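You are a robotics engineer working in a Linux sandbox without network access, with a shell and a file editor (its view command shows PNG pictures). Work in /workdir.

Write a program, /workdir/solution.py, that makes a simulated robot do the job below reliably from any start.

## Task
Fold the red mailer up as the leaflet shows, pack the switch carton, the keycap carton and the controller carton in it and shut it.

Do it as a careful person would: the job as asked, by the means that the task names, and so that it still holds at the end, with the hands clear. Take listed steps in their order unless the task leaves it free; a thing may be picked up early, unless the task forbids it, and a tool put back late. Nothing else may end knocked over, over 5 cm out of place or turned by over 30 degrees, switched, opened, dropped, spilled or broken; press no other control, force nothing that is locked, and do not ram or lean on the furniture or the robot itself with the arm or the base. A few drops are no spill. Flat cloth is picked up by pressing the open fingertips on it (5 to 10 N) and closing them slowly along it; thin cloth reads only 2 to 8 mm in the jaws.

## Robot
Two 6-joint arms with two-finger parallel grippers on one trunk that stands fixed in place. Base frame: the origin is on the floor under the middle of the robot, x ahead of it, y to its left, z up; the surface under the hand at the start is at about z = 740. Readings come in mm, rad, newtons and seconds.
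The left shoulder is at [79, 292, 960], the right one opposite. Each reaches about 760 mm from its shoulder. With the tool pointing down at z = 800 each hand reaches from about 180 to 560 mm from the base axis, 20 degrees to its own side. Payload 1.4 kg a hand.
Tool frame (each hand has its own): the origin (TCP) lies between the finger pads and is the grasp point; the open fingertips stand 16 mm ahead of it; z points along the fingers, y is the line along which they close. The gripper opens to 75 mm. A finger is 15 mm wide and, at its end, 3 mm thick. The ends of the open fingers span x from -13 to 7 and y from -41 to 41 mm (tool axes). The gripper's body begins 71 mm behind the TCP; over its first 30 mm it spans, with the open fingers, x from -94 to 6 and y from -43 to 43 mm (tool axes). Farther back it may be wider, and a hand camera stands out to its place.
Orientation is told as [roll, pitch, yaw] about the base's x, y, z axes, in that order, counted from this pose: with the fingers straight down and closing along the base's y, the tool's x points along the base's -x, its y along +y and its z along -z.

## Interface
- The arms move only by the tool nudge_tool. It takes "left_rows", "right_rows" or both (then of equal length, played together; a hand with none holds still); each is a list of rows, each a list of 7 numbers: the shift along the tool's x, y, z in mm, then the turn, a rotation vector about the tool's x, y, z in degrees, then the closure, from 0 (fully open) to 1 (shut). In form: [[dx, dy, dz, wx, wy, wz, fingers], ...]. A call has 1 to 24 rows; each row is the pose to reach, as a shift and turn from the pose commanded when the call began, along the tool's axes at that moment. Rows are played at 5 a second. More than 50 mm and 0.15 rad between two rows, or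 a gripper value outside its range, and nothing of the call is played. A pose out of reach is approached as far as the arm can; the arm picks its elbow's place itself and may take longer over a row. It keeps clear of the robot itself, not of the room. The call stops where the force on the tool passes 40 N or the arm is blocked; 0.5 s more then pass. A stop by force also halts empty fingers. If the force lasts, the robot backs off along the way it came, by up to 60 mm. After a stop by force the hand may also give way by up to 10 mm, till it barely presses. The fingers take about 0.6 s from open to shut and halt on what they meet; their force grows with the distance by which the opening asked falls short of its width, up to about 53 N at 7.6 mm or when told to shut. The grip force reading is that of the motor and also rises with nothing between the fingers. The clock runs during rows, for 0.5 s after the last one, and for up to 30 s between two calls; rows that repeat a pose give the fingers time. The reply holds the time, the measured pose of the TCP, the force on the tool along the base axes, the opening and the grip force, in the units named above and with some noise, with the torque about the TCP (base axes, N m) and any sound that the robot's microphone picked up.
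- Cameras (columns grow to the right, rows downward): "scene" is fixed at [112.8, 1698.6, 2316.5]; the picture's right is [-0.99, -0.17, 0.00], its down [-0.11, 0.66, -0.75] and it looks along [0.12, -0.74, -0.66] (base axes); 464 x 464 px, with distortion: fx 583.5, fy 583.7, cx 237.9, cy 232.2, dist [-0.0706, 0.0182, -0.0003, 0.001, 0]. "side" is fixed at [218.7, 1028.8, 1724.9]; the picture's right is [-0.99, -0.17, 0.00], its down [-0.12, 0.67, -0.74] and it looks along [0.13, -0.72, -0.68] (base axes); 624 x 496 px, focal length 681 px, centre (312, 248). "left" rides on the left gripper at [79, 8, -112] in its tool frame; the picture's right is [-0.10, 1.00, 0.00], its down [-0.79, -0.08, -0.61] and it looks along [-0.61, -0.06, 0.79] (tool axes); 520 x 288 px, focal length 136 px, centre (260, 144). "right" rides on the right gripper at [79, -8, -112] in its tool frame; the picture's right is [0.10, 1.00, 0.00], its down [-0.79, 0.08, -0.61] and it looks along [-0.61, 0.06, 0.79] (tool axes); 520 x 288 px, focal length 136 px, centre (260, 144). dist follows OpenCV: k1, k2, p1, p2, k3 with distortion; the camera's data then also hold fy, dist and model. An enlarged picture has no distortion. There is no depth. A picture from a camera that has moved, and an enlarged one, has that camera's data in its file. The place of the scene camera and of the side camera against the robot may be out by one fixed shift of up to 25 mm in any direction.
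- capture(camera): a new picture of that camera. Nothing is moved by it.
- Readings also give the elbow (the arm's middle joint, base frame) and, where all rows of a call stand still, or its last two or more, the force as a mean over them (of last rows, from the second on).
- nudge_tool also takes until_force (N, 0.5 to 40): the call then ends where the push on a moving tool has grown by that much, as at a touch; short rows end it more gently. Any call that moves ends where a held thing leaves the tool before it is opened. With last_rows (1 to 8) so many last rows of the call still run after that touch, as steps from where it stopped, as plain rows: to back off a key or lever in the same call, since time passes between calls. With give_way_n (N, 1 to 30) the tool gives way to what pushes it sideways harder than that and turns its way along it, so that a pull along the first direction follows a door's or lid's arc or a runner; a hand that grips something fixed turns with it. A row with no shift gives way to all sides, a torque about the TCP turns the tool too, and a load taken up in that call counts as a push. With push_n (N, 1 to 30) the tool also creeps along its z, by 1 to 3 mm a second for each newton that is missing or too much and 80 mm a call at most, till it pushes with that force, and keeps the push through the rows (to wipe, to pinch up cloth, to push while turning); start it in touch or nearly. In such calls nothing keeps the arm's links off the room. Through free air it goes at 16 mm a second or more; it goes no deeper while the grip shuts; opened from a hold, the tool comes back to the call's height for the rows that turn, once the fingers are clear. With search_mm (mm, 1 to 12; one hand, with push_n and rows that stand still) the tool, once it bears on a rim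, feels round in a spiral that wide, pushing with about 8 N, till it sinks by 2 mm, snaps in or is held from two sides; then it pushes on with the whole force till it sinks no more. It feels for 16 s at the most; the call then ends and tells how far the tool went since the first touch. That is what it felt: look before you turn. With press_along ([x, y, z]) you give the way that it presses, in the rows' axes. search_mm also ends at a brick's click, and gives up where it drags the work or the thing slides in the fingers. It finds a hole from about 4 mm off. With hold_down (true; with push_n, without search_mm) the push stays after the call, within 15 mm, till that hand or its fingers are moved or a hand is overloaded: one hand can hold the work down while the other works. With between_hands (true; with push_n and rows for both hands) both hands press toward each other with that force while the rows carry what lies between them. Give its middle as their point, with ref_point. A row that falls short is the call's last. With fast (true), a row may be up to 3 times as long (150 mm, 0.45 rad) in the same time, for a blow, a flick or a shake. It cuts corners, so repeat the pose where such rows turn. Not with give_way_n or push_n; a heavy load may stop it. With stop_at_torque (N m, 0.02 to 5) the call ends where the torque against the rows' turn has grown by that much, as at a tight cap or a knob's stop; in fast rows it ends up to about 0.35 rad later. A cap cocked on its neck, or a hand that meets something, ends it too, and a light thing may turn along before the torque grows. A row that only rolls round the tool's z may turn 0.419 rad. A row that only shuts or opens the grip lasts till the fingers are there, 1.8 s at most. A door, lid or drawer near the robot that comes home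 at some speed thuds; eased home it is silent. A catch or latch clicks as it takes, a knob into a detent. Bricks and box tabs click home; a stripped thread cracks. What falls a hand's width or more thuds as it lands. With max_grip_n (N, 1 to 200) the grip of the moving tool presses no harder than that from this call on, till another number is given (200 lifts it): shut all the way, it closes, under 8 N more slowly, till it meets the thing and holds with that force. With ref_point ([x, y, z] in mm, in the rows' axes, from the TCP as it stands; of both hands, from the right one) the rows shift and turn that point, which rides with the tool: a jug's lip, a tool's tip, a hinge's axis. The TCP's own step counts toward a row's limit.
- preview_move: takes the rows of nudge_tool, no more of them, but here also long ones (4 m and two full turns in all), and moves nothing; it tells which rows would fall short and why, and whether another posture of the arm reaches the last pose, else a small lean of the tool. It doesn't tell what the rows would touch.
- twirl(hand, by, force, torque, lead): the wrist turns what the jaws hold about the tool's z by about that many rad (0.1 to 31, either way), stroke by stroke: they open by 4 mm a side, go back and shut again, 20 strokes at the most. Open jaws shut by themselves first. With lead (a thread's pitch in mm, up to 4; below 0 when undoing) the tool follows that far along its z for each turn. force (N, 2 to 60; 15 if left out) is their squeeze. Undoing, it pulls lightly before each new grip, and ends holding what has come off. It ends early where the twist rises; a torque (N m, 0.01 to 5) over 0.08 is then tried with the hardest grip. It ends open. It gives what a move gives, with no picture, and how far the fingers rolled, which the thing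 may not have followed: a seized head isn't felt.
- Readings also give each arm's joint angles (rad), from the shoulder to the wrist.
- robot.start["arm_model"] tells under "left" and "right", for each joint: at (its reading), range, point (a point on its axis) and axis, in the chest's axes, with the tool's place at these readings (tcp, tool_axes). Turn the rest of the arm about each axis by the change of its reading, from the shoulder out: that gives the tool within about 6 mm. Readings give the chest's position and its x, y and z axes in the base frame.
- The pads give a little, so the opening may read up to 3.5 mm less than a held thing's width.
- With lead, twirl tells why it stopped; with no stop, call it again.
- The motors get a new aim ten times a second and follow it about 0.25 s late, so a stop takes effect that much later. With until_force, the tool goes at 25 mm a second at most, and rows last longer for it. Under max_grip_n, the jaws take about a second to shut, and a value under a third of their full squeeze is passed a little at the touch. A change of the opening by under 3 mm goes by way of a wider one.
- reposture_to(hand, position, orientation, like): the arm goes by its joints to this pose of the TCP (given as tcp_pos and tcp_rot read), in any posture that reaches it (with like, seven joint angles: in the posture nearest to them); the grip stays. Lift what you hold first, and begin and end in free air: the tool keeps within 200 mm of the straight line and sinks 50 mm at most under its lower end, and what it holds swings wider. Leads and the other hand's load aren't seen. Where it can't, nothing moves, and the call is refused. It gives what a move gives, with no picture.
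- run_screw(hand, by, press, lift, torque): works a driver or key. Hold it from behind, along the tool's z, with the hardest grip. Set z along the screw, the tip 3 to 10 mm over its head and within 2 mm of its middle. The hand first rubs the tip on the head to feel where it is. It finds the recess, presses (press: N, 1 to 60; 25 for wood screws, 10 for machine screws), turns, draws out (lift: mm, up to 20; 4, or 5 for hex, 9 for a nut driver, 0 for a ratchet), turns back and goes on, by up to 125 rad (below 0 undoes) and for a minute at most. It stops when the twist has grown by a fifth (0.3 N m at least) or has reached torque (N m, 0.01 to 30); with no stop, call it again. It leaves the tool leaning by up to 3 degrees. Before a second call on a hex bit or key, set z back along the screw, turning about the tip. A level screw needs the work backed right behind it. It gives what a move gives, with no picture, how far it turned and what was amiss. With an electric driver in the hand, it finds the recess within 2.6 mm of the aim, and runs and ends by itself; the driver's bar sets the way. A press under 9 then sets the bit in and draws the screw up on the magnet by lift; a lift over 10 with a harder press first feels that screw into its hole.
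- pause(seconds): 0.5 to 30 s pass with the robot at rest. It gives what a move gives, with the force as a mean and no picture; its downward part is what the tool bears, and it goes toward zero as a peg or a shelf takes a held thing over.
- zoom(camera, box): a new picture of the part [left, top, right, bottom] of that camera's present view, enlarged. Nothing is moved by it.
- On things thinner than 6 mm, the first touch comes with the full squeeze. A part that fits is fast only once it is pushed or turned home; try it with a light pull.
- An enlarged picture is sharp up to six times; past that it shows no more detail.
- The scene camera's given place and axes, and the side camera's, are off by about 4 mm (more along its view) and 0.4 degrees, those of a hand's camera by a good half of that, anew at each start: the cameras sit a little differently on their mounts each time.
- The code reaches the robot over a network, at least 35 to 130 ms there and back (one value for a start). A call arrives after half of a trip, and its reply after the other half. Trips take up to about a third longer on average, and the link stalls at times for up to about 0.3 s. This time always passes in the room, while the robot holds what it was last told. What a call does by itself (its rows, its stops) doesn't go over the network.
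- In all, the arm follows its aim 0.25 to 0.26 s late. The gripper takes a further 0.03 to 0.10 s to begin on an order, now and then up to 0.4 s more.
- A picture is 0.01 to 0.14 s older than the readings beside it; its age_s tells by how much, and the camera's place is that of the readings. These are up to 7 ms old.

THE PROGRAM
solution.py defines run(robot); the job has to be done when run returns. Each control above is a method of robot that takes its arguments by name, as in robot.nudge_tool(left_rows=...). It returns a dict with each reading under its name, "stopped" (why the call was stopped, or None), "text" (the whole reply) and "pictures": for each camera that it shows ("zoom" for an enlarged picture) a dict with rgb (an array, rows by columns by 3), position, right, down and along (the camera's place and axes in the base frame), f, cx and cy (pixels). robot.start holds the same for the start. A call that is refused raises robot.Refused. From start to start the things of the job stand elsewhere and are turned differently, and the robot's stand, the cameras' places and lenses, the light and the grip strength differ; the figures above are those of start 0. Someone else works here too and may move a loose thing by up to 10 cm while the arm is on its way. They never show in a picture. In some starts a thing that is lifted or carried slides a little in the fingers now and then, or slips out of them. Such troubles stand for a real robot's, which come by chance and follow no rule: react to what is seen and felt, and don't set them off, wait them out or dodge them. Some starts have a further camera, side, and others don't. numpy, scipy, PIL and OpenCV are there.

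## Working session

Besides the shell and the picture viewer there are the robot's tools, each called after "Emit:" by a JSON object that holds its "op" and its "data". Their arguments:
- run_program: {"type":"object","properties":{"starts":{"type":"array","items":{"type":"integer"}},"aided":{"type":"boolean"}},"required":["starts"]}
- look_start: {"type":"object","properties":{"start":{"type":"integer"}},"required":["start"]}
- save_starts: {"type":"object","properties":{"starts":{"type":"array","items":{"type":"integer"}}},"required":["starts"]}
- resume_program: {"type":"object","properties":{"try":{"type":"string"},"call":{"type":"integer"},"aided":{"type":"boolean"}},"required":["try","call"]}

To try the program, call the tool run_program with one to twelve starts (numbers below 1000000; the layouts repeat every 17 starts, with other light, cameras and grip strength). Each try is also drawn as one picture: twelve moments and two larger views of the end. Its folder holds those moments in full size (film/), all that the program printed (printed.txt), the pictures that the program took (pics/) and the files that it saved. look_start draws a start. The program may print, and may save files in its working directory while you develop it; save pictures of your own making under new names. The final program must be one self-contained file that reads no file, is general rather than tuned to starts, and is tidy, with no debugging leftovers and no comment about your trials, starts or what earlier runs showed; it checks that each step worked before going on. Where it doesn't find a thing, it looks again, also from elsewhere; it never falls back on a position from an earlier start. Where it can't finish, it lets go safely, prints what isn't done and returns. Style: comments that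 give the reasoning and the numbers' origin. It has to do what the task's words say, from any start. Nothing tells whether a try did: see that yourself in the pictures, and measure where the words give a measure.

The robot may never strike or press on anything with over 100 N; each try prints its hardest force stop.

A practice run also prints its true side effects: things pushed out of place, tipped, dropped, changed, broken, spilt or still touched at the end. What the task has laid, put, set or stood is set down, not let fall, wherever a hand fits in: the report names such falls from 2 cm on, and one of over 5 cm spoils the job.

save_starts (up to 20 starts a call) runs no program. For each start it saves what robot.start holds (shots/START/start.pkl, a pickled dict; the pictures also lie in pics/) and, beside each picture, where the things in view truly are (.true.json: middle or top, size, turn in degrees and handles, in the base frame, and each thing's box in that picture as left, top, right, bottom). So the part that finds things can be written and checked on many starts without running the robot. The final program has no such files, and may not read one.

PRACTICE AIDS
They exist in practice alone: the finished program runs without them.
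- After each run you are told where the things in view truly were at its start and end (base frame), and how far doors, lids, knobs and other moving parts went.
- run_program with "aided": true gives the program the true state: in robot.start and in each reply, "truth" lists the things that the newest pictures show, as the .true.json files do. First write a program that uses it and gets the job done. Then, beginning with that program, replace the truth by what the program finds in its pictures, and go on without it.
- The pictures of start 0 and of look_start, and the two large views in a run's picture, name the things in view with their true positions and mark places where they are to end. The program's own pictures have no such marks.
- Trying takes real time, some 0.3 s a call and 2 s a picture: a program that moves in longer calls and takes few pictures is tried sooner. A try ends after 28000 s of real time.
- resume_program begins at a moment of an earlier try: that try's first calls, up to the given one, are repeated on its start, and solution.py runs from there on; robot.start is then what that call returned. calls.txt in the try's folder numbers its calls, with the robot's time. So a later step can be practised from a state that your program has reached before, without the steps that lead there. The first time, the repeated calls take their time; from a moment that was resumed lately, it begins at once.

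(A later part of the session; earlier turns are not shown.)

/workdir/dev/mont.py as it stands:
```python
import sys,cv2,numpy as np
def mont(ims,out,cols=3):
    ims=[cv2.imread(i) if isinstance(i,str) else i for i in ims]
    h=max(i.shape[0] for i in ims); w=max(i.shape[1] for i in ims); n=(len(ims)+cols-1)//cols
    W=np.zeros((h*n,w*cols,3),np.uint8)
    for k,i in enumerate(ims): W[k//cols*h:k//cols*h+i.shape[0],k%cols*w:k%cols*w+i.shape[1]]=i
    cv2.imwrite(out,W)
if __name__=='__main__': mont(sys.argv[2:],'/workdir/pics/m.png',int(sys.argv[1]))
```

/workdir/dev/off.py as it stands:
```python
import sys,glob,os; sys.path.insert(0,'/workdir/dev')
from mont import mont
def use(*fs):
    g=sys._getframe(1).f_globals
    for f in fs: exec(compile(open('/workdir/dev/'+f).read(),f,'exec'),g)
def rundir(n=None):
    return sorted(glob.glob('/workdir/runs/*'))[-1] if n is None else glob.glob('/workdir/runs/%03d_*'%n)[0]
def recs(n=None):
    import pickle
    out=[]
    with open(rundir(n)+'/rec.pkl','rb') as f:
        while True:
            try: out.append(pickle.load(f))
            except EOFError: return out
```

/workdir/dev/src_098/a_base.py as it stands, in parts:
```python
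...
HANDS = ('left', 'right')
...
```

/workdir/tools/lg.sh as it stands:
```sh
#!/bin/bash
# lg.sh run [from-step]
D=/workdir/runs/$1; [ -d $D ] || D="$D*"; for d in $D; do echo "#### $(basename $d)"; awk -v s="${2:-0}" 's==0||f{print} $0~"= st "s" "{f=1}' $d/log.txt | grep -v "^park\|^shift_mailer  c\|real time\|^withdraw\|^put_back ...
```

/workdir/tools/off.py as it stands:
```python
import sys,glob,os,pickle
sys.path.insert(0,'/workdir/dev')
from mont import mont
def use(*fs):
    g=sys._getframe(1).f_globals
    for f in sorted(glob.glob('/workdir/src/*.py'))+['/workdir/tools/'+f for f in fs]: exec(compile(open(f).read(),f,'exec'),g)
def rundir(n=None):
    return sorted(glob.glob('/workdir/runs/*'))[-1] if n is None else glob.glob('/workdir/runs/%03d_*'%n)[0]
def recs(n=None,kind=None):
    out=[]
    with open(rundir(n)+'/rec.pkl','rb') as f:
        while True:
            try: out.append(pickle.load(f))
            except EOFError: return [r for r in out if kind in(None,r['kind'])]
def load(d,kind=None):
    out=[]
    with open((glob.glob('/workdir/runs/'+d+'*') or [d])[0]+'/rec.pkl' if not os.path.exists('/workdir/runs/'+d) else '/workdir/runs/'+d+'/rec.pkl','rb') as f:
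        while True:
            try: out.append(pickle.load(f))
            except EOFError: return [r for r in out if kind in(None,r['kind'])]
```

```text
truly, at the end (base frame, mm): red mailer middle [431.0, 2.0, 741.0], turned -86.0 degrees; switch carton middle [425.0, 54.0, 752.0], turned 3.0 degrees; red mailer inside top [435.0, 2.0, 743.0], turned -86.0 degrees; keycap carton middle [435.0, -50.0, 751.0], turned -173.0 degrees; controller carton middle [428.0, 3.0, 751.0], turned -176.0 degrees; red mailer left wall top middle [424.0, 92.0, 800.0], turned to 86.8 degrees (shut 90.0, open 0.0); red mailer right wall top middle [437.0, -88.0, 799.0], turned to 91.9 degrees (shut 90.0, open 0.0); red mailer left outer wall middle [424.0, 95.0, 771.0], turned to 89.5 degrees (shut 90.0, open 0.0); red mailer right front ear middle [405.0, -90.0, 771.0], turned to 89.4 degrees (shut 90.0, open 0.0); red mailer left front ear middle [392.0, 90.0, 771.0], turned to 89.4 degrees (shut 90.0, open 0.0); red mailer right outer wall middle [437.0, -91.0, 771.0], turned to 89.5 degrees (shut 90.0, open 0.0); red mailer left inner wall middle [424.0, 88.0, 772.0], turned to 92.5 degrees (shut 90.0, open 0.0); red mailer left lid wing middle [426.0, 84.0, 776.0], turned to 88.9 degrees (shut 90.0, open 0.0); red mailer left back ear middle [452.0, 94.0, 769.0], turned to 89.4 degrees (shut 90.0, open 0.0); red mailer right inner wall middle [437.0, -84.0, 771.0], turned to 87.8 degrees (shut 90.0, open 0.0); red mailer right lid wing middle [438.0, -80.0, 776.0], turned to 88.5 degrees (shut 90.0, open 0.0)
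truly, parts that move: red mailer front wall turns from 90 (shut) to 0 (open) degrees: 0 at the start, 0 to 139.3 on the way, 84.2 at the end; red mailer right wall top turns from 90 (shut) to 0 (open) degrees: -0 at the start, -0.2 to 91.9 on the way, 91.9 at the end; red mailer left front ear turns from 90 (shut) to 0 (open) degrees: -0 at the start, -9.4 to 149.5 on the way, 89.4 at the end; red mailer right outer wall turns from 90 (shut) to 0 (open) degrees: -0 at the start, -0.1 to 90.4 on the way, 89.5 at the end; red mailer right inner wall turns from 90 (shut) to 0 (open) degrees: -0 at the start, -0 to 111.4 on the way, 87.8 at the end; red mailer left outer wall turns from 90 (shut) to 0 (open) degrees: -0 at the start, -0.1 to 90.4 on the way, 89.5 at the end; red mailer right front ear turns from 90 (shut) to 0 (open) degrees: -0 at the start, -9.4 to 151.3 on the way, 89.4 at the end; red mailer left wall top turns from 90 (shut) to 0 (open) degrees: -0 at the start, -0.2 to 92.5 on the way, 86.8 at the end
The mailer is folded, packed and shut.

start 175: the program ran to its end; ended at 610 s after 315 calls; force stops 0; side effects: none; picture: runs/099_start175/film.png
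truly, at the start (base frame, mm): red mailer middle [402.0, -94.0, 741.0], turned -83.0 degrees; switch carton middle [464.0, 201.0, 749.0], turned 40.0 degrees; red mailer inside top [406.0, -93.0, 743.0], turned -83.0 degrees; keycap carton middle [483.0, -429.0, 748.0], turned 98.0 degrees; controller carton middle [359.0, -440.0, 748.0], turned 160.0 degrees; red mailer left front ear middle [310.0, 8.0, 741.0], turned to -0.0 degrees (shut 90.0, open 0.0); red mailer right inner wall middle [426.0, -279.0, 741.0], turned to -0.0 degrees (shut 90.0, open 0.0); red mailer right wall top middle [422.0, -247.0, 741.0], turned to -0.0 degrees (shut 90.0, open 0.0); red mailer right front ear middle [338.0, -215.0, 741.0], turned to -0.0 degrees (shut 90.0, open 0.0); red mailer left wall top middle [383.0, 60.0, 741.0], turned to -0.0 degrees (shut 90.0, open 0.0); red mailer left outer wall middle [387.0, 28.0, 741.0], turned to -0.0 degrees (shut 90.0, open 0.0); red mailer right outer wall middle [418.0, -215.0, 741.0], turned to -0.0 degrees (shut 90.0, open 0.0); red mailer left inner wall middle [379.0, 91.0, 741.0], turned to -0.0 degrees (shut 90.0, open 0.0); red mailer front wall middle [323.0, -104.0, 741.0], turned to 0.0 degrees (shut 90.0, open 0.0); red mailer right back ear middle [495.0, -195.0, 741.0], turned to 0.0 degrees (shut 90.0, open 0.0); red mailer left back ear middle [467.0, 28.0, 741.0], turned to 0.0 degrees (shut 90.0, open 0.0)
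truly, at the end (base frame, mm): red mailer middle [446.0, -1.0, 741.0], turned -91.0 degrees; switch carton middle [444.0, 52.0, 752.0], turned -2.0 degrees; red mailer inside top [450.0, -1.0, 743.0], turned -91.0 degrees; keycap carton middle [446.0, -52.0, 751.0], turned 180.0 degrees; controller carton middle [444.0, 1.0, 751.0], turned -180.0 degrees; red mailer right wall top middle [445.0, -91.0, 799.0], turned to 92.3 degrees (shut 90.0, open 0.0); red mailer left wall top middle [447.0, 90.0, 800.0], turned to 85.5 degrees (shut 90.0, open 0.0); red mailer right front ear middle [413.0, -90.0, 771.0], turned to 89.4 degrees (shut 90.0, open 0.0); red mailer right outer wall middle [445.0, -94.0, 771.0], turned to 89.6 degrees (shut 90.0, open 0.0); red mailer left front ear middle [415.0, 90.0, 771.0], turned to 89.4 degrees (shut 90.0, open 0.0); red mailer left outer wall middle [447.0, 93.0, 771.0], turned to 89.5 degrees (shut 90.0, open 0.0); red mailer right inner wall middle [445.0, -87.0, 771.0], turned to 87.6 degrees (shut 90.0, open 0.0); red mailer right lid wing middle [446.0, -83.0, 776.0], turned to 88.3 degrees (shut 90.0, open 0.0); red mailer left inner wall middle [447.0, 86.0, 772.0], turned to 93.7 degrees (shut 90.0, open 0.0); red mailer left lid wing middle [448.0, 82.0, 776.0], turned to 88.9 degrees (shut 90.0, open 0.0); red mailer left back ear middle [475.0, 89.0, 769.0], turned to 89.4 degrees (shut 90.0, open 0.0)
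truly, parts that move: red mailer left front ear turns from 90 (shut) to 0 (open) degrees: -0 at the start, -10.5 to 145.1 on the way, 89.4 at the end; red mailer right inner wall turns from 90 (shut) to 0 (open) degrees: -0 at the start, -0 to 111.1 on the way, 87.6 at the end; red mailer right wall top turns from 90 (shut) to 0 (open) degrees: -0 at the start, -0.2 to 92.3 on the way, 92.3 at the end; red mailer right front ear turns from 90 (shut) to 0 (open) degrees: -0 at the start, -10.5 to 152.7 on the way, 89.4 at the end; red mailer left wall top turns from 90 (shut) to 0 (open) degrees: -0 at the start, -0.2 to 92.6 on the way, 85.5 at the end; red mailer left outer wall turns from 90 (shut) to 0 (open) degrees: -0 at the start, -0.1 to 90.4 on the way, 89.5 at the end; red mailer right outer wall turns from 90 (shut) to 0 (open) degrees: -0 at the start, -0 to 90.4 on the way, 89.6 at the end; red mailer left inner wall turns from 90 (shut) to 0 (open) degrees: -0 at the start, -0 to 111.7 on the way, 93.7 at the end
The mailer is folded, packed and shut.

start 176: the program ran to its end; ended at 625 s after 320 calls; force stops 0; side effects: none; picture: runs/099_start176/film.png
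truly, at the start (base frame, mm): red mailer middle [267.0, -15.0, 741.0], turned -90.0 degrees; switch carton middle [481.0, 258.0, 749.0], turned 28.0 degrees; red mailer inside top [271.0, -15.0, 743.0], turned -90.0 degrees; keycap carton middle [305.0, -359.0, 748.0], turned 104.0 degrees; controller carton middle [474.0, -413.0, 748.0], turned -112.0 degrees; red mailer right inner wall middle [267.0, -202.0, 741.0], turned to -0.0 degrees (shut 90.0, open 0.0); red mailer right wall top middle [267.0, -170.0, 741.0], turned to -0.0 degrees (shut 90.0, open 0.0); red mailer right back ear middle [346.0, -128.0, 741.0], turned to 0.0 degrees (shut 90.0, open 0.0); red mailer right outer wall middle [267.0, -138.0, 741.0], turned to -0.0 degrees (shut 90.0, open 0.0); red mailer left outer wall middle [268.0, 107.0, 741.0], turned to -0.0 degrees (shut 90.0, open 0.0); red mailer right lid wing middle [427.0, -119.0, 741.0], turned to 0.0 degrees (shut 90.0, open 0.0); red mailer left wall top middle [268.0, 139.0, 741.0], turned to -0.0 degrees (shut 90.0, open 0.0); red mailer left front ear middle [189.0, 97.0, 741.0], turned to -0.0 degrees (shut 90.0, open 0.0); red mailer left back ear middle [347.0, 97.0, 741.0], turned to 0.0 degrees (shut 90.0, open 0.0); red mailer right front ear middle [188.0, -128.0, 741.0], turned to -0.0 degrees (shut 90.0, open 0.0); red mailer front wall middle [187.0, -15.0, 741.0], turned to 0.0 degrees (shut 90.0, open 0.0)
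truly, at the end (base frame, mm): red mailer middle [431.0, -2.0, 741.0], turned -88.0 degrees; switch carton middle [427.0, 50.0, 752.0], turned 1.0 degrees; red mailer inside top [435.0, -2.0, 743.0], turned -88.0 degrees; keycap carton middle [427.0, -55.0, 751.0], turned -176.0 degrees; controller carton middle [426.0, -1.0, 751.0], turned -178.0 degrees; red mailer left wall top middle [428.0, 89.0, 800.0], turned to 87.0 degrees (shut 90.0, open 0.0); red mailer right wall top middle [433.0, -92.0, 799.0], turned to 92.3 degrees (shut 90.0, open 0.0); red mailer right front ear middle [401.0, -93.0, 771.0], turned to 89.4 degrees (shut 90.0, open 0.0); red mailer right outer wall middle [433.0, -95.0, 771.0], turned to 89.5 degrees (shut 90.0, open 0.0); red mailer left outer wall middle [428.0, 92.0, 771.0], turned to 89.5 degrees (shut 90.0, open 0.0); red mailer left front ear middle [396.0, 88.0, 771.0], turned to 89.4 degrees (shut 90.0, open 0.0); red mailer left inner wall middle [428.0, 85.0, 772.0], turned to 92.3 degrees (shut 90.0, open 0.0); red mailer right inner wall middle [433.0, -88.0, 771.0], turned to 87.2 degrees (shut 90.0, open 0.0); red mailer right lid wing middle [434.0, -84.0, 776.0], turned to 88.6 degrees (shut 90.0, open 0.0); red mailer left lid wing middle [429.0, 81.0, 776.0], turned to 88.9 degrees (shut 90.0, open 0.0); red mailer left back ear middle [457.0, 89.0, 769.0], turned to 89.4 degrees (shut 90.0, open 0.0)
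truly, parts that move: red mailer right inner wall turns from 90 (shut) to 0 (open) degrees: -0 at the start, -0 to 106.1 on the way, 87.2 at the end; red mailer right wall top turns from 90 (shut) to 0 (open) degrees: -0 at the start, -0.2 to 92.4 on the way, 92.3 at the end; red mailer right back ear turns from 90 (shut) to 0 (open) degrees: 0 at the start, -6.9 to 140.8 on the way, 89.5 at the end; red mailer right outer wall turns from 90 (shut) to 0 (open) degrees: -0 at the start, -0 to 90.4 on the way, 89.5 at the end; red mailer left outer wall turns from 90 (shut) to 0 (open) degrees: -0 at the start, -0.1 to 90.4 on the way, 89.5 at the end; red mailer right lid wing turns from 90 (shut) to 0 (open) degrees: 0 at the start, -1.2 to 92.4 on the way, 88.6 at the end; red mailer left wall top turns from 90 (shut) to 0 (open) degrees: -0 at the start, -0.2 to 93.1 on the way, 87 at the end; red mailer left front ear turns from 90 (shut) to 0 (open) degrees: -0 at the start, -12.1 to 148.3 on the way, 89.4 at the end
The mailer is folded, packed and shut.

start 177: the program ran to its end; ended at 670 s after 337 calls; force stops 0; side effects: none; picture: runs/099_start177/film.png
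truly, at the start (base frame, mm): red mailer middle [390.0, -100.0, 741.0], turned 30.0 degrees; switch carton middle [564.0, 121.0, 749.0], turned -76.0 degrees; red mailer inside top [388.0, -97.0, 743.0], turned 30.0 degrees; keycap carton middle [475.0, -419.0, 748.0], turned -166.0 degrees; controller carton middle [343.0, -302.0, 748.0], turned -64.0 degrees; red mailer left front ear middle [331.0, -224.0, 741.0], turned to -0.0 degrees (shut 90.0, open 0.0); red mailer lid middle [311.0, 39.0, 741.0], turned to -0.0 degrees (shut 90.0, open 0.0); red mailer left lid wing middle [221.0, -12.0, 741.0], turned to 0.0 degrees (shut 90.0, open 0.0); red mailer left outer wall middle [283.0, -161.0, 741.0], turned to -0.0 degrees (shut 90.0, open 0.0); red mailer left wall top middle [255.0, -177.0, 741.0], turned to -0.0 degrees (shut 90.0, open 0.0); red mailer back wall middle [350.0, -30.0, 741.0], turned to -0.0 degrees (shut 90.0, open 0.0); red mailer tuck flap middle [274.0, 104.0, 741.0], turned to -0.0 degrees (shut 90.0, open 0.0); red mailer left inner wall middle [228.0, -192.0, 741.0], turned to -0.0 degrees (shut 90.0, open 0.0); red mailer left back ear middle [253.0, -87.0, 741.0], turned to 0.0 degrees (shut 90.0, open 0.0); red mailer front wall middle [429.0, -170.0, 741.0], turned to 0.0 degrees (shut 90.0, open 0.0); red mailer right lid wing middle [401.0, 90.0, 741.0], turned to 0.0 degrees (shut 90.0, open 0.0)
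truly, at the end (base frame, mm): red mailer middle [431.0, -1.0, 741.0], turned -89.0 degrees; switch carton middle [430.0, 49.0, 752.0], turned 1.0 degrees; keycap carton middle [431.0, -54.0, 751.0], turned -177.0 degrees; controller carton middle [428.0, 1.0, 751.0], turned 2.0 degrees; red mailer left wall top middle [429.0, 89.0, 800.0], turned to 88.3 degrees (shut 90.0, open 0.0); red mailer right wall top middle [433.0, -92.0, 800.0], turned to 87.8 degrees (shut 90.0, open 0.0); red mailer left outer wall middle [429.0, 92.0, 771.0], turned to 89.5 degrees (shut 90.0, open 0.0); red mailer left front ear middle [397.0, 88.0, 771.0], turned to 89.4 degrees (shut 90.0, open 0.0); red mailer right front ear middle [401.0, -92.0, 771.0], turned to 89.4 degrees (shut 90.0, open 0.0); red mailer right outer wall middle [433.0, -95.0, 771.0], turned to 89.6 degrees (shut 90.0, open 0.0); red mailer left inner wall middle [429.0, 85.0, 772.0], turned to 91.0 degrees (shut 90.0, open 0.0); red mailer left lid wing middle [430.0, 81.0, 776.0], turned to 88.9 degrees (shut 90.0, open 0.0); red mailer right inner wall middle [433.0, -88.0, 772.0], turned to 92.5 degrees (shut 90.0, open 0.0); red mailer left back ear middle [458.0, 89.0, 769.0], turned to 89.4 degrees (shut 90.0, open 0.0); red mailer lid middle [431.0, -1.0, 797.0], turned to 91.3 degrees (shut 90.0, open 0.0); red mailer tuck flap middle [382.0, -3.0, 769.0], turned to 88.1 degrees (shut 90.0, open 0.0)
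truly, parts that move: red mailer left front ear turns from 90 (shut) to 0 (open) degrees: -0 at the start, -9.7 to 148.6 on the way, 89.4 at the end; red mailer lid turns from 90 (shut) to 0 (open) degrees: -0 at the start, -1.9 to 91.4 on the way, 91.3 at the end; red mailer left lid wing turns from 90 (shut) to 0 (open) degrees: 0 at the start, -1.2 to 91.7 on the way, 88.9 at the end; red mailer left outer wall turns from 90 (shut) to 0 (open) degrees: -0 at the start, -0.1 to 90.4 on the way, 89.5 at the end; red mailer left wall top turns from 90 (shut) to 0 (open) degrees: -0 at the start, -0.2 to 91.4 on the way, 88.3 at the end; red mailer back wall turns from 90 (shut) to 0 (open) degrees: -0 at the start, -0 to 91.3 on the way, 91.3 at the end; red mailer tuck flap turns from 90 (shut) to 0 (open) degrees: -0 at the start, -1.3 to 128 on the way, 88.1 at the end; red mailer left inner wall turns from 90 (shut) to 0 (open) degrees: -0 at the start, -0 to 110.4 on the way, 91 at the end
The mailer is folded, packed and shut.

start 178: the program ran to its end; ended at 661 s after 339 calls; force stops 1, the hardest at 40 N; side effects: none; picture: runs/099_start178/film.png
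truly, at the start (base frame, mm): red mailer middle [336.0, 47.0, 741.0], turned -117.0 degrees; switch carton middle [546.0, 211.0, 749.0], turned -101.0 degrees; red mailer inside top [340.0, 45.0, 743.0], turned -117.0 degrees; keycap carton middle [482.0, -353.0, 748.0], turned -162.0 degrees; controller carton middle [521.0, -196.0, 748.0], turned 172.0 degrees; red mailer front wall middle [265.0, 83.0, 741.0], turned to 0.0 degrees (shut 90.0, open 0.0); red mailer left outer wall middle [392.0, 156.0, 741.0], turned to -0.0 degrees (shut 90.0, open 0.0); red mailer left front ear middle [316.0, 183.0, 741.0], turned to -0.0 degrees (shut 90.0, open 0.0); red mailer back wall middle [408.0, 10.0, 741.0], turned to -0.0 degrees (shut 90.0, open 0.0); red mailer left wall top middle [406.0, 185.0, 741.0], turned to -0.0 degrees (shut 90.0, open 0.0); red mailer left back ear middle [458.0, 111.0, 741.0], turned to 0.0 degrees (shut 90.0, open 0.0); red mailer left inner wall middle [420.0, 213.0, 741.0], turned to -0.0 degrees (shut 90.0, open 0.0); red mailer right front ear middle [215.0, -18.0, 741.0], turned to -0.0 degrees (shut 90.0, open 0.0); red mailer right outer wall middle [281.0, -63.0, 741.0], turned to -0.0 degrees (shut 90.0, open 0.0); red mailer right back ear middle [356.0, -89.0, 741.0], turned to 0.0 degrees (shut 90.0, open 0.0); red mailer lid middle [479.0, -25.0, 741.0], turned to -0.0 degrees (shut 90.0, open 0.0)
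truly, at the end (base frame, mm): red mailer middle [452.0, 7.0, 741.0], turned -92.0 degrees; switch carton middle [458.0, 60.0, 752.0], turned 176.0 degrees; red mailer inside top [456.0, 7.0, 743.0], turned -92.0 degrees; keycap carton middle [452.0, -46.0, 751.0], turned -179.0 degrees; controller carton middle [450.0, 9.0, 751.0], turned 178.0 degrees; red mailer right wall top middle [450.0, -83.0, 799.0], turned to 94.0 degrees (shut 90.0, open 0.0); red mailer left wall top middle [455.0, 97.0, 800.0], turned to 85.8 degrees (shut 90.0, open 0.0); red mailer right outer wall middle [450.0, -86.0, 771.0], turned to 89.6 degrees (shut 90.0, open 0.0); red mailer right front ear middle [418.0, -82.0, 771.0], turned to 89.4 degrees (shut 90.0, open 0.0); red mailer left front ear middle [423.0, 98.0, 771.0], turned to 89.4 degrees (shut 90.0, open 0.0); red mailer left outer wall middle [455.0, 101.0, 771.0], turned to 89.5 degrees (shut 90.0, open 0.0); red mailer right inner wall middle [450.0, -80.0, 771.0], turned to 86.2 degrees (shut 90.0, open 0.0); red mailer left inner wall middle [455.0, 93.0, 772.0], turned to 93.5 degrees (shut 90.0, open 0.0); red mailer left lid wing middle [456.0, 89.0, 776.0], turned to 88.9 degrees (shut 90.0, open 0.0); red mailer right back ear middle [478.0, -84.0, 769.0], turned to 89.5 degrees (shut 90.0, open 0.0); red mailer left back ear middle [483.0, 96.0, 769.0], turned to 89.5 degrees (shut 90.0, open 0.0)
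truly, parts that move: red mailer front wall turns from 90 (shut) to 0 (open) degrees: 0 at the start, 0 to 141.4 on the way, 84.8 at the end; red mailer left outer wall turns from 90 (shut) to 0 (open) degrees: -0 at the start, -0.1 to 90.4 on the way, 89.5 at the end; red mailer left front ear turns from 90 (shut) to 0 (open) degrees: -0 at the start, -13.6 to 148.8 on the way, 89.4 at the end; red mailer back wall turns from 90 (shut) to 0 (open) degrees: -0 at the start, -0 to 91.3 on the way, 91.3 at the end; red mailer left wall top turns from 90 (shut) to 0 (open) degrees: -0 at the start, -0.1 to 95.3 on the way, 85.8 at the end; red mailer left back ear turns from 90 (shut) to 0 (open) degrees: 0 at the start, -6.5 to 141.8 on the way, 89.5 at the end; red mailer left inner wall turns from 90 (shut) to 0 (open) degrees: -0 at the start, -0 to 110.6 on the way, 93.5 at the end; red mailer right front ear turns from 90 (shut) to 0 (open) degrees: -0 at the start, -13.6 to 150.3 on the way, 89.4 at the end
While trying to roll the right side wall: stopped in row 1 (left hand): the force on the tool passed its limit at 40 N (the readings are from after the stop); the commanded pose is now the measured one
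The mailer is folded, packed and shut.

start 179: the program ran to its end; ended at 617 s after 312 calls; force stops 0; side effects: none; picture: runs/099_start179/film.png
truly, at the start (base frame, mm): red mailer middle [262.0, 40.0, 741.0], turned -91.0 degrees; switch carton middle [326.0, 309.0, 749.0], turned -44.0 degrees; red mailer inside top [266.0, 40.0, 743.0], turned -91.0 degrees; keycap carton middle [530.0, -195.0, 748.0], turned -87.0 degrees; controller carton middle [358.0, -159.0, 748.0], turned 40.0 degrees; red mailer right wall top middle [259.0, -115.0, 741.0], turned to -0.0 degrees (shut 90.0, open 0.0); red mailer right inner wall middle [258.0, -146.0, 741.0], turned to -0.0 degrees (shut 90.0, open 0.0); red mailer right back ear middle [339.0, -74.0, 741.0], turned to 0.0 degrees (shut 90.0, open 0.0); red mailer right outer wall middle [260.0, -82.0, 741.0], turned to -0.0 degrees (shut 90.0, open 0.0); red mailer left back ear middle [343.0, 151.0, 741.0], turned to 0.0 degrees (shut 90.0, open 0.0); red mailer left outer wall middle [264.0, 162.0, 741.0], turned to -0.0 degrees (shut 90.0, open 0.0); red mailer left wall top middle [265.0, 195.0, 741.0], turned to -0.0 degrees (shut 90.0, open 0.0); red mailer right lid wing middle [420.0, -66.0, 741.0], turned to 0.0 degrees (shut 90.0, open 0.0); red mailer left inner wall middle [266.0, 226.0, 741.0], turned to -0.0 degrees (shut 90.0, open 0.0); red mailer right front ear middle [181.0, -71.0, 741.0], turned to -0.0 degrees (shut 90.0, open 0.0); red mailer back wall middle [343.0, 38.0, 741.0], turned to -0.0 degrees (shut 90.0, open 0.0)
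truly, at the end (base frame, mm): red mailer middle [444.0, -3.0, 741.0], turned -89.0 degrees; switch carton middle [443.0, 51.0, 752.0], turned 1.0 degrees; red mailer inside top [448.0, -3.0, 743.0], turned -89.0 degrees; keycap carton middle [446.0, -55.0, 751.0], turned -176.0 degrees; controller carton middle [442.0, -1.0, 751.0], turned 2.0 degrees; red mailer right wall top middle [447.0, -93.0, 799.0], turned to 93.9 degrees (shut 90.0, open 0.0); red mailer left wall top middle [442.0, 87.0, 800.0], turned to 86.6 degrees (shut 90.0, open 0.0); red mailer right front ear middle [415.0, -94.0, 771.0], turned to 89.4 degrees (shut 90.0, open 0.0); red mailer right outer wall middle [447.0, -97.0, 771.0], turned to 89.6 degrees (shut 90.0, open 0.0); red mailer left outer wall middle [442.0, 90.0, 771.0], turned to 89.5 degrees (shut 90.0, open 0.0); red mailer left front ear middle [411.0, 86.0, 771.0], turned to 89.4 degrees (shut 90.0, open 0.0); red mailer right lid wing middle [447.0, -86.0, 776.0], turned to 87.8 degrees (shut 90.0, open 0.0); red mailer right inner wall middle [446.0, -90.0, 771.0], turned to 86.5 degrees (shut 90.0, open 0.0); red mailer left inner wall middle [442.0, 83.0, 772.0], turned to 92.7 degrees (shut 90.0, open 0.0); red mailer left lid wing middle [443.0, 79.0, 776.0], turned to 88.9 degrees (shut 90.0, open 0.0); red mailer left back ear middle [471.0, 88.0, 769.0], turned to 89.4 degrees (shut 90.0, open 0.0)
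truly, parts that move: red mailer right wall top turns from 90 (shut) to 0 (open) degrees: -0 at the start, -0.2 to 93.9 on the way, 93.9 at the end; red mailer right inner wall turns from 90 (shut) to 0 (open) degrees: -0 at the start, -0 to 111.2 on the way, 86.5 at the end; red mailer right back ear turns from 90 (shut) to 0 (open) degrees: 0 at the start, -6.9 to 143.5 on the way, 89.5 at the end; red mailer right outer wall turns from 90 (shut) to 0 (open) degrees: -0 at the start, -0 to 90.4 on the way, 89.6 at the end; red mailer left back ear turns from 90 (shut) to 0 (open) degrees: 0 at the start, -6.9 to 143.5 on the way, 89.4 at the end; red mailer left outer wall turns from 90 (shut) to 0 (open) degrees: -0 at the start, -0.2 to 90.4 on the way, 89.5 at the end; red mailer left wall top turns from 90 (shut) to 0 (open) degrees: -0 at the start, -0.2 to 92.9 on the way, 86.6 at the end; red mailer right lid wing turns from 90 (shut) to 0 (open) degrees: 0 at the start, 0 to 90.7 on the way, 87.8 at the end
The mailer is folded, packed and shut.

start 181: the program ran to its end; ended at 630 s after 312 calls; force stops 0; side effects: none; picture: runs/099_start181/film.png
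truly, at the start (base frame, mm): red mailer middle [285.0, 44.0, 741.0], turned -85.0 degrees; switch carton middle [415.0, 351.0, 749.0], turned -142.0 degrees; red mailer inside top [289.0, 45.0, 743.0], turned -85.0 degrees; keycap carton middle [401.0, -231.0, 748.0], turned -123.0 degrees; controller carton middle [402.0, -333.0, 748.0], turned -132.0 degrees; red mailer left back ear middle [355.0, 163.0, 741.0], turned to 0.0 degrees (shut 90.0, open 0.0); red mailer left outer wall middle [275.0, 167.0, 741.0], turned to -0.0 degrees (shut 90.0, open 0.0); red mailer back wall middle [366.0, 51.0, 741.0], turned to -0.0 degrees (shut 90.0, open 0.0); red mailer left wall top middle [272.0, 199.0, 741.0], turned to -0.0 degrees (shut 90.0, open 0.0); red mailer left front ear middle [197.0, 150.0, 741.0], turned to -0.0 degrees (shut 90.0, open 0.0); red mailer left inner wall middle [270.0, 230.0, 741.0], turned to -0.0 degrees (shut 90.0, open 0.0); red mailer left lid wing middle [436.0, 160.0, 741.0], turned to 0.0 degrees (shut 90.0, open 0.0); red mailer front wall middle [205.0, 38.0, 741.0], turned to 0.0 degrees (shut 90.0, open 0.0); red mailer lid middle [444.0, 58.0, 741.0], turned to -0.0 degrees (shut 90.0, open 0.0); red mailer right inner wall middle [301.0, -141.0, 741.0], turned to -0.0 degrees (shut 90.0, open 0.0); red mailer right wall top middle [298.0, -110.0, 741.0], turned to -0.0 degrees (shut 90.0, open 0.0)
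truly, at the end (base frame, mm): red mailer middle [445.0, 4.0, 741.0], turned -87.0 degrees; switch carton middle [444.0, 57.0, 752.0], turned -177.0 degrees; red mailer inside top [449.0, 5.0, 743.0], turned -87.0 degrees; keycap carton middle [449.0, -45.0, 751.0], turned -174.0 degrees; controller carton middle [441.0, 6.0, 751.0], turned -176.0 degrees; red mailer right wall top middle [450.0, -86.0, 799.0], turned to 94.7 degrees (shut 90.0, open 0.0); red mailer left wall top middle [440.0, 95.0, 800.0], turned to 85.8 degrees (shut 90.0, open 0.0); red mailer right front ear middle [419.0, -87.0, 771.0], turned to 89.4 degrees (shut 90.0, open 0.0); red mailer right outer wall middle [450.0, -89.0, 771.0], turned to 89.6 degrees (shut 90.0, open 0.0); red mailer left outer wall middle [439.0, 98.0, 771.0], turned to 89.5 degrees (shut 90.0, open 0.0); red mailer left front ear middle [408.0, 93.0, 771.0], turned to 89.4 degrees (shut 90.0, open 0.0); red mailer right lid wing middle [451.0, -78.0, 776.0], turned to 88.6 degrees (shut 90.0, open 0.0); red mailer right inner wall middle [450.0, -82.0, 771.0], turned to 84.8 degrees (shut 90.0, open 0.0); red mailer left inner wall middle [440.0, 91.0, 772.0], turned to 93.5 degrees (shut 90.0, open 0.0); red mailer left lid wing middle [441.0, 87.0, 776.0], turned to 88.9 degrees (shut 90.0, open 0.0); red mailer left back ear middle [468.0, 96.0, 769.0], turned to 89.5 degrees (shut 90.0, open 0.0)
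truly, parts that move: red mailer left back ear turns from 90 (shut) to 0 (open) degrees: 0 at the start, -6.7 to 141.9 on the way, 89.5 at the end; red mailer left outer wall turns from 90 (shut) to 0 (open) degrees: -0 at the start, -0.1 to 90.4 on the way, 89.5 at the end; red mailer back wall turns from 90 (shut) to 0 (open) degrees: -0 at the start, -0 to 91.3 on the way, 91.3 at the end; red mailer left wall top turns from 90 (shut) to 0 (open) degrees: -0 at the start, -0.1 to 95.7 on the way, 85.8 at the end; red mailer left front ear turns from 90 (shut) to 0 (open) degrees: -0 at the start, -13.2 to 147.8 on the way, 89.4 at the end; red mailer left inner wall turns from 90 (shut) to 0 (open) degrees: -0 at the start, -0.1 to 110.3 on the way, 93.5 at the end; red mailer left lid wing turns from 90 (shut) to 0 (open) degrees: 0 at the start, -1 to 90.9 on the way, 88.9 at the end; red mailer front wall turns from 90 (shut) to 0 (open) degrees: 0 at the start, 0 to 141.2 on the way, 85 at the end
The mailer is folded, packed and shut.

start 182: the program ran to its end; ended at 649 s after 322 calls; force stops 0; side effects: none; picture: runs/099_start182/film.png
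truly, at the start (base frame, mm): red mailer middle [363.0, 6.0, 741.0], turned -132.0 degrees; switch carton middle [469.0, 347.0, 749.0], turned -4.0 degrees; red mailer inside top [366.0, 3.0, 743.0], turned -132.0 degrees; keycap carton middle [483.0, -300.0, 748.0], turned -73.0 degrees; controller carton middle [387.0, -328.0, 748.0], turned -169.0 degrees; red mailer front wall middle [304.0, 60.0, 741.0], turned to 0.0 degrees (shut 90.0, open 0.0); red mailer left front ear middle [381.0, 142.0, 741.0], turned to -0.0 degrees (shut 90.0, open 0.0); red mailer left outer wall middle [446.0, 96.0, 741.0], turned to -0.0 degrees (shut 90.0, open 0.0); red mailer right front ear middle [229.0, -24.0, 741.0], turned to -0.0 degrees (shut 90.0, open 0.0); red mailer left wall top middle [468.0, 120.0, 741.0], turned to -0.0 degrees (shut 90.0, open 0.0); red mailer back wall middle [423.0, -49.0, 741.0], turned to -0.0 degrees (shut 90.0, open 0.0); red mailer left inner wall middle [489.0, 143.0, 741.0], turned to -0.0 degrees (shut 90.0, open 0.0); red mailer right outer wall middle [281.0, -85.0, 741.0], turned to -0.0 degrees (shut 90.0, open 0.0); red mailer left back ear middle [497.0, 35.0, 741.0], turned to 0.0 degrees (shut 90.0, open 0.0); red mailer right lid wing middle [412.0, -178.0, 741.0], turned to 0.0 degrees (shut 90.0, open 0.0); red mailer right back ear middle [346.0, -131.0, 741.0], turned to 0.0 degrees (shut 90.0, open 0.0)
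truly, at the end (base frame, mm): red mailer middle [453.0, 1.0, 741.0], turned -88.0 degrees; switch carton middle [454.0, 57.0, 752.0], turned 1.0 degrees; red mailer inside top [457.0, 1.0, 743.0], turned -88.0 degrees; keycap carton middle [457.0, -52.0, 751.0], turned 3.0 degrees; controller carton middle [449.0, 1.0, 751.0], turned -178.0 degrees; red mailer right wall top middle [456.0, -89.0, 800.0], turned to 87.4 degrees (shut 90.0, open 0.0); red mailer left wall top middle [450.0, 91.0, 800.0], turned to 87.4 degrees (shut 90.0, open 0.0); red mailer right front ear middle [424.0, -90.0, 771.0], turned to 89.4 degrees (shut 90.0, open 0.0); red mailer right outer wall middle [457.0, -92.0, 771.0], turned to 89.5 degrees (shut 90.0, open 0.0); red mailer left front ear middle [417.0, 90.0, 771.0], turned to 89.4 degrees (shut 90.0, open 0.0); red mailer left outer wall middle [450.0, 95.0, 771.0], turned to 89.5 degrees (shut 90.0, open 0.0); red mailer right inner wall middle [456.0, -85.0, 772.0], turned to 92.1 degrees (shut 90.0, open 0.0); red mailer right lid wing middle [457.0, -81.0, 776.0], turned to 88.7 degrees (shut 90.0, open 0.0); red mailer left inner wall middle [450.0, 88.0, 772.0], turned to 91.9 degrees (shut 90.0, open 0.0); red mailer left lid wing middle [451.0, 84.0, 776.0], turned to 88.9 degrees (shut 90.0, open 0.0); red mailer left back ear middle [478.0, 92.0, 769.0], turned to 89.4 degrees (shut 90.0, open 0.0)
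truly, parts that move: red mailer front wall turns from 90 (shut) to 0 (open) degrees: 0 at the start, 0 to 141.9 on the way, 83.4 at the end; red mailer left front ear turns from 90 (shut) to 0 (open) degrees: -0 at the start, -14.8 to 151.3 on the way, 89.4 at the end; red mailer left outer wall turns from 90 (shut) to 0 (open) degrees: -0 at the start, -0.1 to 90.4 on the way, 89.5 at the end; red mailer right front ear turns from 90 (shut) to 0 (open) degrees: -0 at the start, -14.8 to 146.7 on the way, 89.4 at the end; red mailer left wall top turns from 90 (shut) to 0 (open) degrees: -0 at the start, -0.2 to 98 on the way, 87.4 at the end; red mailer back wall turns from 90 (shut) to 0 (open) degrees: -0 at the start, -0 to 91.3 on the way, 91.3 at the end; red mailer left inner wall turns from 90 (shut) to 0 (open) degrees: -0 at the start, -0 to 105.9 on the way, 91.9 at the end; red mailer right outer wall turns from 90 (shut) to 0 (open) degrees: -0 at the start, -0 to 90.4 on the way, 89.5 at the end
The mailer is folded, packed and shut.

start 184: the program ran to its end; ended at 614 s after 314 calls; force stops 0; side effects: none; picture: runs/099_start184/film.png
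truly, at the start (base frame, mm): red mailer middle [320.0, -44.0, 741.0], turned -111.0 degrees; switch carton middle [536.0, 284.0, 749.0], turned 168.0 degrees; red mailer inside top [324.0, -45.0, 743.0], turned -111.0 degrees; keycap carton middle [541.0, -280.0, 748.0], turned -1.0 degrees; controller carton middle [357.0, -327.0, 748.0], turned -106.0 degrees; red mailer left front ear middle [288.0, 90.0, 741.0], turned to -0.0 degrees (shut 90.0, open 0.0); red mailer left outer wall middle [365.0, 70.0, 741.0], turned to -0.0 degrees (shut 90.0, open 0.0); red mailer left wall top middle [377.0, 100.0, 741.0], turned to -0.0 degrees (shut 90.0, open 0.0); red mailer left inner wall middle [388.0, 130.0, 741.0], turned to -0.0 degrees (shut 90.0, open 0.0); red mailer left back ear middle [435.0, 32.0, 741.0], turned to 0.0 degrees (shut 90.0, open 0.0); red mailer front wall middle [246.0, -15.0, 741.0], turned to 0.0 degrees (shut 90.0, open 0.0); red mailer back wall middle [396.0, -73.0, 741.0], turned to -0.0 degrees (shut 90.0, open 0.0); red mailer right back ear middle [353.0, -177.0, 741.0], turned to 0.0 degrees (shut 90.0, open 0.0); red mailer right wall top middle [264.0, -188.0, 741.0], turned to -0.0 degrees (shut 90.0, open 0.0); red mailer right inner wall middle [253.0, -217.0, 741.0], turned to -0.0 degrees (shut 90.0, open 0.0); red mailer right outer wall middle [276.0, -158.0, 741.0], turned to -0.0 degrees (shut 90.0, open 0.0)
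truly, at the end (base frame, mm): red mailer middle [439.0, -1.0, 741.0], turned -88.0 degrees; switch carton middle [437.0, 52.0, 752.0], turned -178.0 degrees; red mailer inside top [443.0, -1.0, 743.0], turned -88.0 degrees; keycap carton middle [444.0, -51.0, 751.0], turned 4.0 degrees; controller carton middle [434.0, 1.0, 751.0], turned -178.0 degrees; red mailer right wall top middle [442.0, -91.0, 799.0], turned to 94.6 degrees (shut 90.0, open 0.0); red mailer left wall top middle [436.0, 89.0, 800.0], turned to 87.1 degrees (shut 90.0, open 0.0); red mailer right front ear middle [411.0, -92.0, 771.0], turned to 89.4 degrees (shut 90.0, open 0.0); red mailer right outer wall middle [442.0, -94.0, 771.0], turned to 89.6 degrees (shut 90.0, open 0.0); red mailer left outer wall middle [436.0, 93.0, 771.0], turned to 89.5 degrees (shut 90.0, open 0.0); red mailer right inner wall middle [442.0, -87.0, 771.0], turned to 85.2 degrees (shut 90.0, open 0.0); red mailer left front ear middle [404.0, 88.0, 771.0], turned to 89.4 degrees (shut 90.0, open 0.0); red mailer left inner wall middle [436.0, 86.0, 772.0], turned to 92.2 degrees (shut 90.0, open 0.0); red mailer left lid wing middle [437.0, 82.0, 776.0], turned to 88.9 degrees (shut 90.0, open 0.0); red mailer right back ear middle [471.0, -90.0, 769.0], turned to 89.5 degrees (shut 90.0, open 0.0); red mailer left back ear middle [464.0, 90.0, 769.0], turned to 89.4 degrees (shut 90.0, open 0.0)
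truly, parts that move: red mailer left front ear turns from 90 (shut) to 0 (open) degrees: -0 at the start, -13.3 to 145.3 on the way, 89.4 at the end; red mailer left outer wall turns from 90 (shut) to 0 (open) degrees: -0 at the start, -0.1 to 90.4 on the way, 89.5 at the end; red mailer left wall top turns from 90 (shut) to 0 (open) degrees: -0 at the start, -0.2 to 95.1 on the way, 87.1 at the end; red mailer left inner wall turns from 90 (shut) to 0 (open) degrees: -0 at the start, -0 to 111.6 on the way, 92.2 at the end; red mailer left back ear turns from 90 (shut) to 0 (open) degrees: 0 at the start, -6.7 to 138.4 on the way, 89.4 at the end; red mailer front wall turns from 90 (shut) to 0 (open) degrees: 0 at the start, 0 to 141.2 on the way, 85 at the end; red mailer back wall turns from 90 (shut) to 0 (open) degrees: -0 at the start, -0 to 91.3 on the way, 91.3 at the end; red mailer right back ear turns from 90 (shut) to 0 (open) degrees: 0 at the start, -6.7 to 141.6 on the way, 89.5 at the end
The mailer is folded, packed and shut.

start 172: the program ran to its end; ended at 658 s after 344 calls; force stops 0; side effects: none; picture: runs/099_start172/film.png
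truly, at the start (base frame, mm): red mailer middle [439.0, 47.0, 741.0], turned -107.0 degrees; switch carton middle [582.0, 276.0, 749.0], turned 173.0 degrees; red mailer inside top [443.0, 46.0, 743.0], turned -107.0 degrees; keycap carton middle [680.0, -217.0, 748.0], turned -28.0 degrees; controller carton middle [452.0, -271.0, 748.0], turned 31.0 degrees; red mailer front wall middle [362.0, 71.0, 741.0], turned to 0.0 degrees (shut 90.0, open 0.0); red mailer left front ear middle [397.0, 178.0, 741.0], turned to -0.0 degrees (shut 90.0, open 0.0); red mailer left outer wall middle [475.0, 164.0, 741.0], turned to -0.0 degrees (shut 90.0, open 0.0); red mailer right front ear middle [330.0, -37.0, 741.0], turned to -0.0 degrees (shut 90.0, open 0.0); red mailer left wall top middle [485.0, 195.0, 741.0], turned to -0.0 degrees (shut 90.0, open 0.0); red mailer left inner wall middle [494.0, 225.0, 741.0], turned to -0.0 degrees (shut 90.0, open 0.0); red mailer right outer wall middle [402.0, -70.0, 741.0], turned to -0.0 degrees (shut 90.0, open 0.0); red mailer back wall middle [516.0, 23.0, 741.0], turned to -0.0 degrees (shut 90.0, open 0.0); red mailer left back ear middle [548.0, 131.0, 741.0], turned to 0.0 degrees (shut 90.0, open 0.0); red mailer right wall top middle [393.0, -101.0, 741.0], turned to -0.0 degrees (shut 90.0, open 0.0); red mailer right inner wall middle [383.0, -131.0, 741.0], turned to -0.0 degrees (shut 90.0, open 0.0)
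truly, at the end (base frame, mm): red mailer middle [443.0, -6.0, 741.0], turned -95.0 degrees; switch carton middle [451.0, 48.0, 752.0], turned 173.0 degrees; red mailer inside top [447.0, -6.0, 743.0], turned -95.0 degrees; keycap carton middle [438.0, -57.0, 751.0], turned -4.0 degrees; controller carton middle [442.0, -6.0, 751.0], turned -4.0 degrees; red mailer right wall top middle [435.0, -96.0, 799.0], turned to 93.9 degrees (shut 90.0, open 0.0); red mailer left wall top middle [451.0, 84.0, 800.0], turned to 86.4 degrees (shut 90.0, open 0.0); red mailer left front ear middle [419.0, 87.0, 771.0], turned to 89.4 degrees (shut 90.0, open 0.0); red mailer right outer wall middle [435.0, -99.0, 771.0], turned to 89.6 degrees (shut 90.0, open 0.0); red mailer right front ear middle [404.0, -93.0, 771.0], turned to 89.4 degrees (shut 90.0, open 0.0); red mailer left outer wall middle [451.0, 87.0, 771.0], turned to 89.5 degrees (shut 90.0, open 0.0); red mailer right lid wing middle [437.0, -88.0, 776.0], turned to 87.8 degrees (shut 90.0, open 0.0); red mailer right inner wall middle [436.0, -92.0, 771.0], turned to 86.5 degrees (shut 90.0, open 0.0); red mailer left inner wall middle [450.0, 80.0, 772.0], turned to 92.9 degrees (shut 90.0, open 0.0); red mailer left lid wing middle [451.0, 76.0, 776.0], turned to 88.9 degrees (shut 90.0, open 0.0); red mailer right back ear middle [464.0, -98.0, 769.0], turned to 89.5 degrees (shut 90.0, open 0.0)
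truly, parts that move: red mailer front wall turns from 90 (shut) to 0 (open) degrees: 0 at the start, 0 to 140.2 on the way, 84.9 at the end; red mailer left front ear turns from 90 (shut) to 0 (open) degrees: -0 at the start, -11.2 to 152.4 on the way, 89.4 at the end; red mailer left outer wall turns from 90 (shut) to 0 (open) degrees: -0 at the start, -0.1 to 90.4 on the way, 89.5 at the end; red mailer right front ear turns from 90 (shut) to 0 (open) degrees: -0 at the start, -11.2 to 148 on the way, 89.4 at the end; red mailer left wall top turns from 90 (shut) to 0 (open) degrees: -0 at the start, -0.2 to 92.6 on the way, 86.4 at the end; red mailer left inner wall turns from 90 (shut) to 0 (open) degrees: -0 at the start, -0 to 110.1 on the way, 92.9 at the end; red mailer right outer wall turns from 90 (shut) to 0 (open) degrees: -0 at the start, -0.1 to 90.4 on the way, 89.6 at the end; red mailer back wall turns from 90 (shut) to 0 (open) degrees: -0 at the start, -0 to 91.3 on the way, 91.3 at the end
While trying to lead the tuck in: stopped in row 1 (left hand): the held thing left the tool; the commanded pose is now the measured one
The mailer is folded, packed and shut.
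```

```bash
cd /workdir/tools; for s in 170 178 172; do W=250 ./lg.sh 099_start$s 9 | grep -v "^pick\|^pack\|in_tray"; done; cat > fv.py <<'E'
from off import *
use('hooks.py')
d,a,b=sys.argv[1],int(sys.argv[2]),int(sys.argv[3])
for r in load(d,'move'):
    if a<=r['call']<=b: print(r['call'],*[(np.round(r['r'][h+'_force']).astype(int).tolist(),r['r'][h+'_ft_torque'],r['r'][h+'_gripper_width'],r['r'][h+'_grip_force']) for h in HANDS])
E
```

```text
#### 099_start170
 <209 click>
XX roll_side right call 213 stopped in row 6 (left hand):  40 N > c228 [0.015 @426 4 -90 front=83/83? back=87/88? ro=89/90 rbe=81/89? rw=7/-1 [st10 <240 click>
roll_side left c244 click > c251 [0.016 @427 4 -89 front=84/84? back=86/88? lo=90/90 rbe=81/89 rw=7/-1 [st11
fold_tuck  c296  > c299 [0.021 @433 2 -88 tuck=48/49? rbe=81/89? [st15
lead_wings_in  c311  > c314 [0.004 @434 2 -88 lid=41/41? tuck=40/40? lw=87/88 rbe=81/89? rw=92/88 [st16
XX lead_tuck_in  call 323 stopped in row 1 (left hand): the held thing left the tool;) > c338 [0.002 @440 1 -91 front=85/84? lid=43/41? tuck=59/60? lw=93/87 rbe=81/89 rw=96/87
XX lead_tuck_in  call 347 stopped in row 1 (left hand): the held thing left the tool;) > c363 [0.044 @450 -1 -94 front=86/84? lid=43/41? tuck=63/63? lw=99/88 rbe=81/89 rw=94/88
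lead_tuck_in  c380  > c387 [0.057 @449 0 -94 front=91/84? lid=90/91? tuck=86/88? lw=99/89 rbe=81/90 rw=94/88 [st17

#### 099_start178

XX roll_side right call 190 stopped in row 1 (left hand):  40 N > c205 [0.005 @422 8 -93 front=84/84? back=81/81? <219 click>
roll_side right c223 click > c230 [0.009 @427 12 -91 front=85/85? back=89/89? ro=88/90 [st10 <241 click>
roll_side left c245 click > c252 [0.011 @428 11 -92 front=86/85? back=88/89? lo=91/90 [st11
fold_tuck  c297  > c300 [0.018 @432 8 -91 lid=3/-1? tuck=48/49? [st15
lead_wings_in  c312  > c315 [0.004 @431 8 -90 lid=39/38? tuck=39/40? lw=86/87 rw=89/87 [st16
lead_tuck_in  c332  > c339 [0.004 @434 8 -92 front=92/85? lid=91/91? tuck=85/88? lw=86/89 rw=89/88 [st17

#### 099_start172
 <199 click>
roll_side right c203 click > c210 [0.006 @433 9 -91 front=84/84? back=88/90? ro=88/90 rw=8/-1 [st10 <221 click>
roll_side left c225 click > c232 [0.017 @436 11 -91 front=84/84? back=88/89? lo=91/90 rw=8/-1 [st11
fold_tuck  c277  > c280 [0.03 @440 7 -91 lid=4/0? tuck=48/48? [st15
lead_wings_in  c292  > c295 [0.004 @441 6 -91 lid=38/37? tuck=39/40? lw=86/87 rw=86/87 [st16
XX lead_tuck_in  call 304 stopped in row 1 (left hand): the held thing left the tool;) > c320 [0.003 @446 5 -93 front=85/84? lid=40/39? tuck=61/61? lw=90/87 rw=92/87
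lead_tuck_in  c337  > c344 [0.003 @446 5 -93 front=92/85? lid=90/91? tuck=85/88? lw=90/89 rw=93/88 [st17
```

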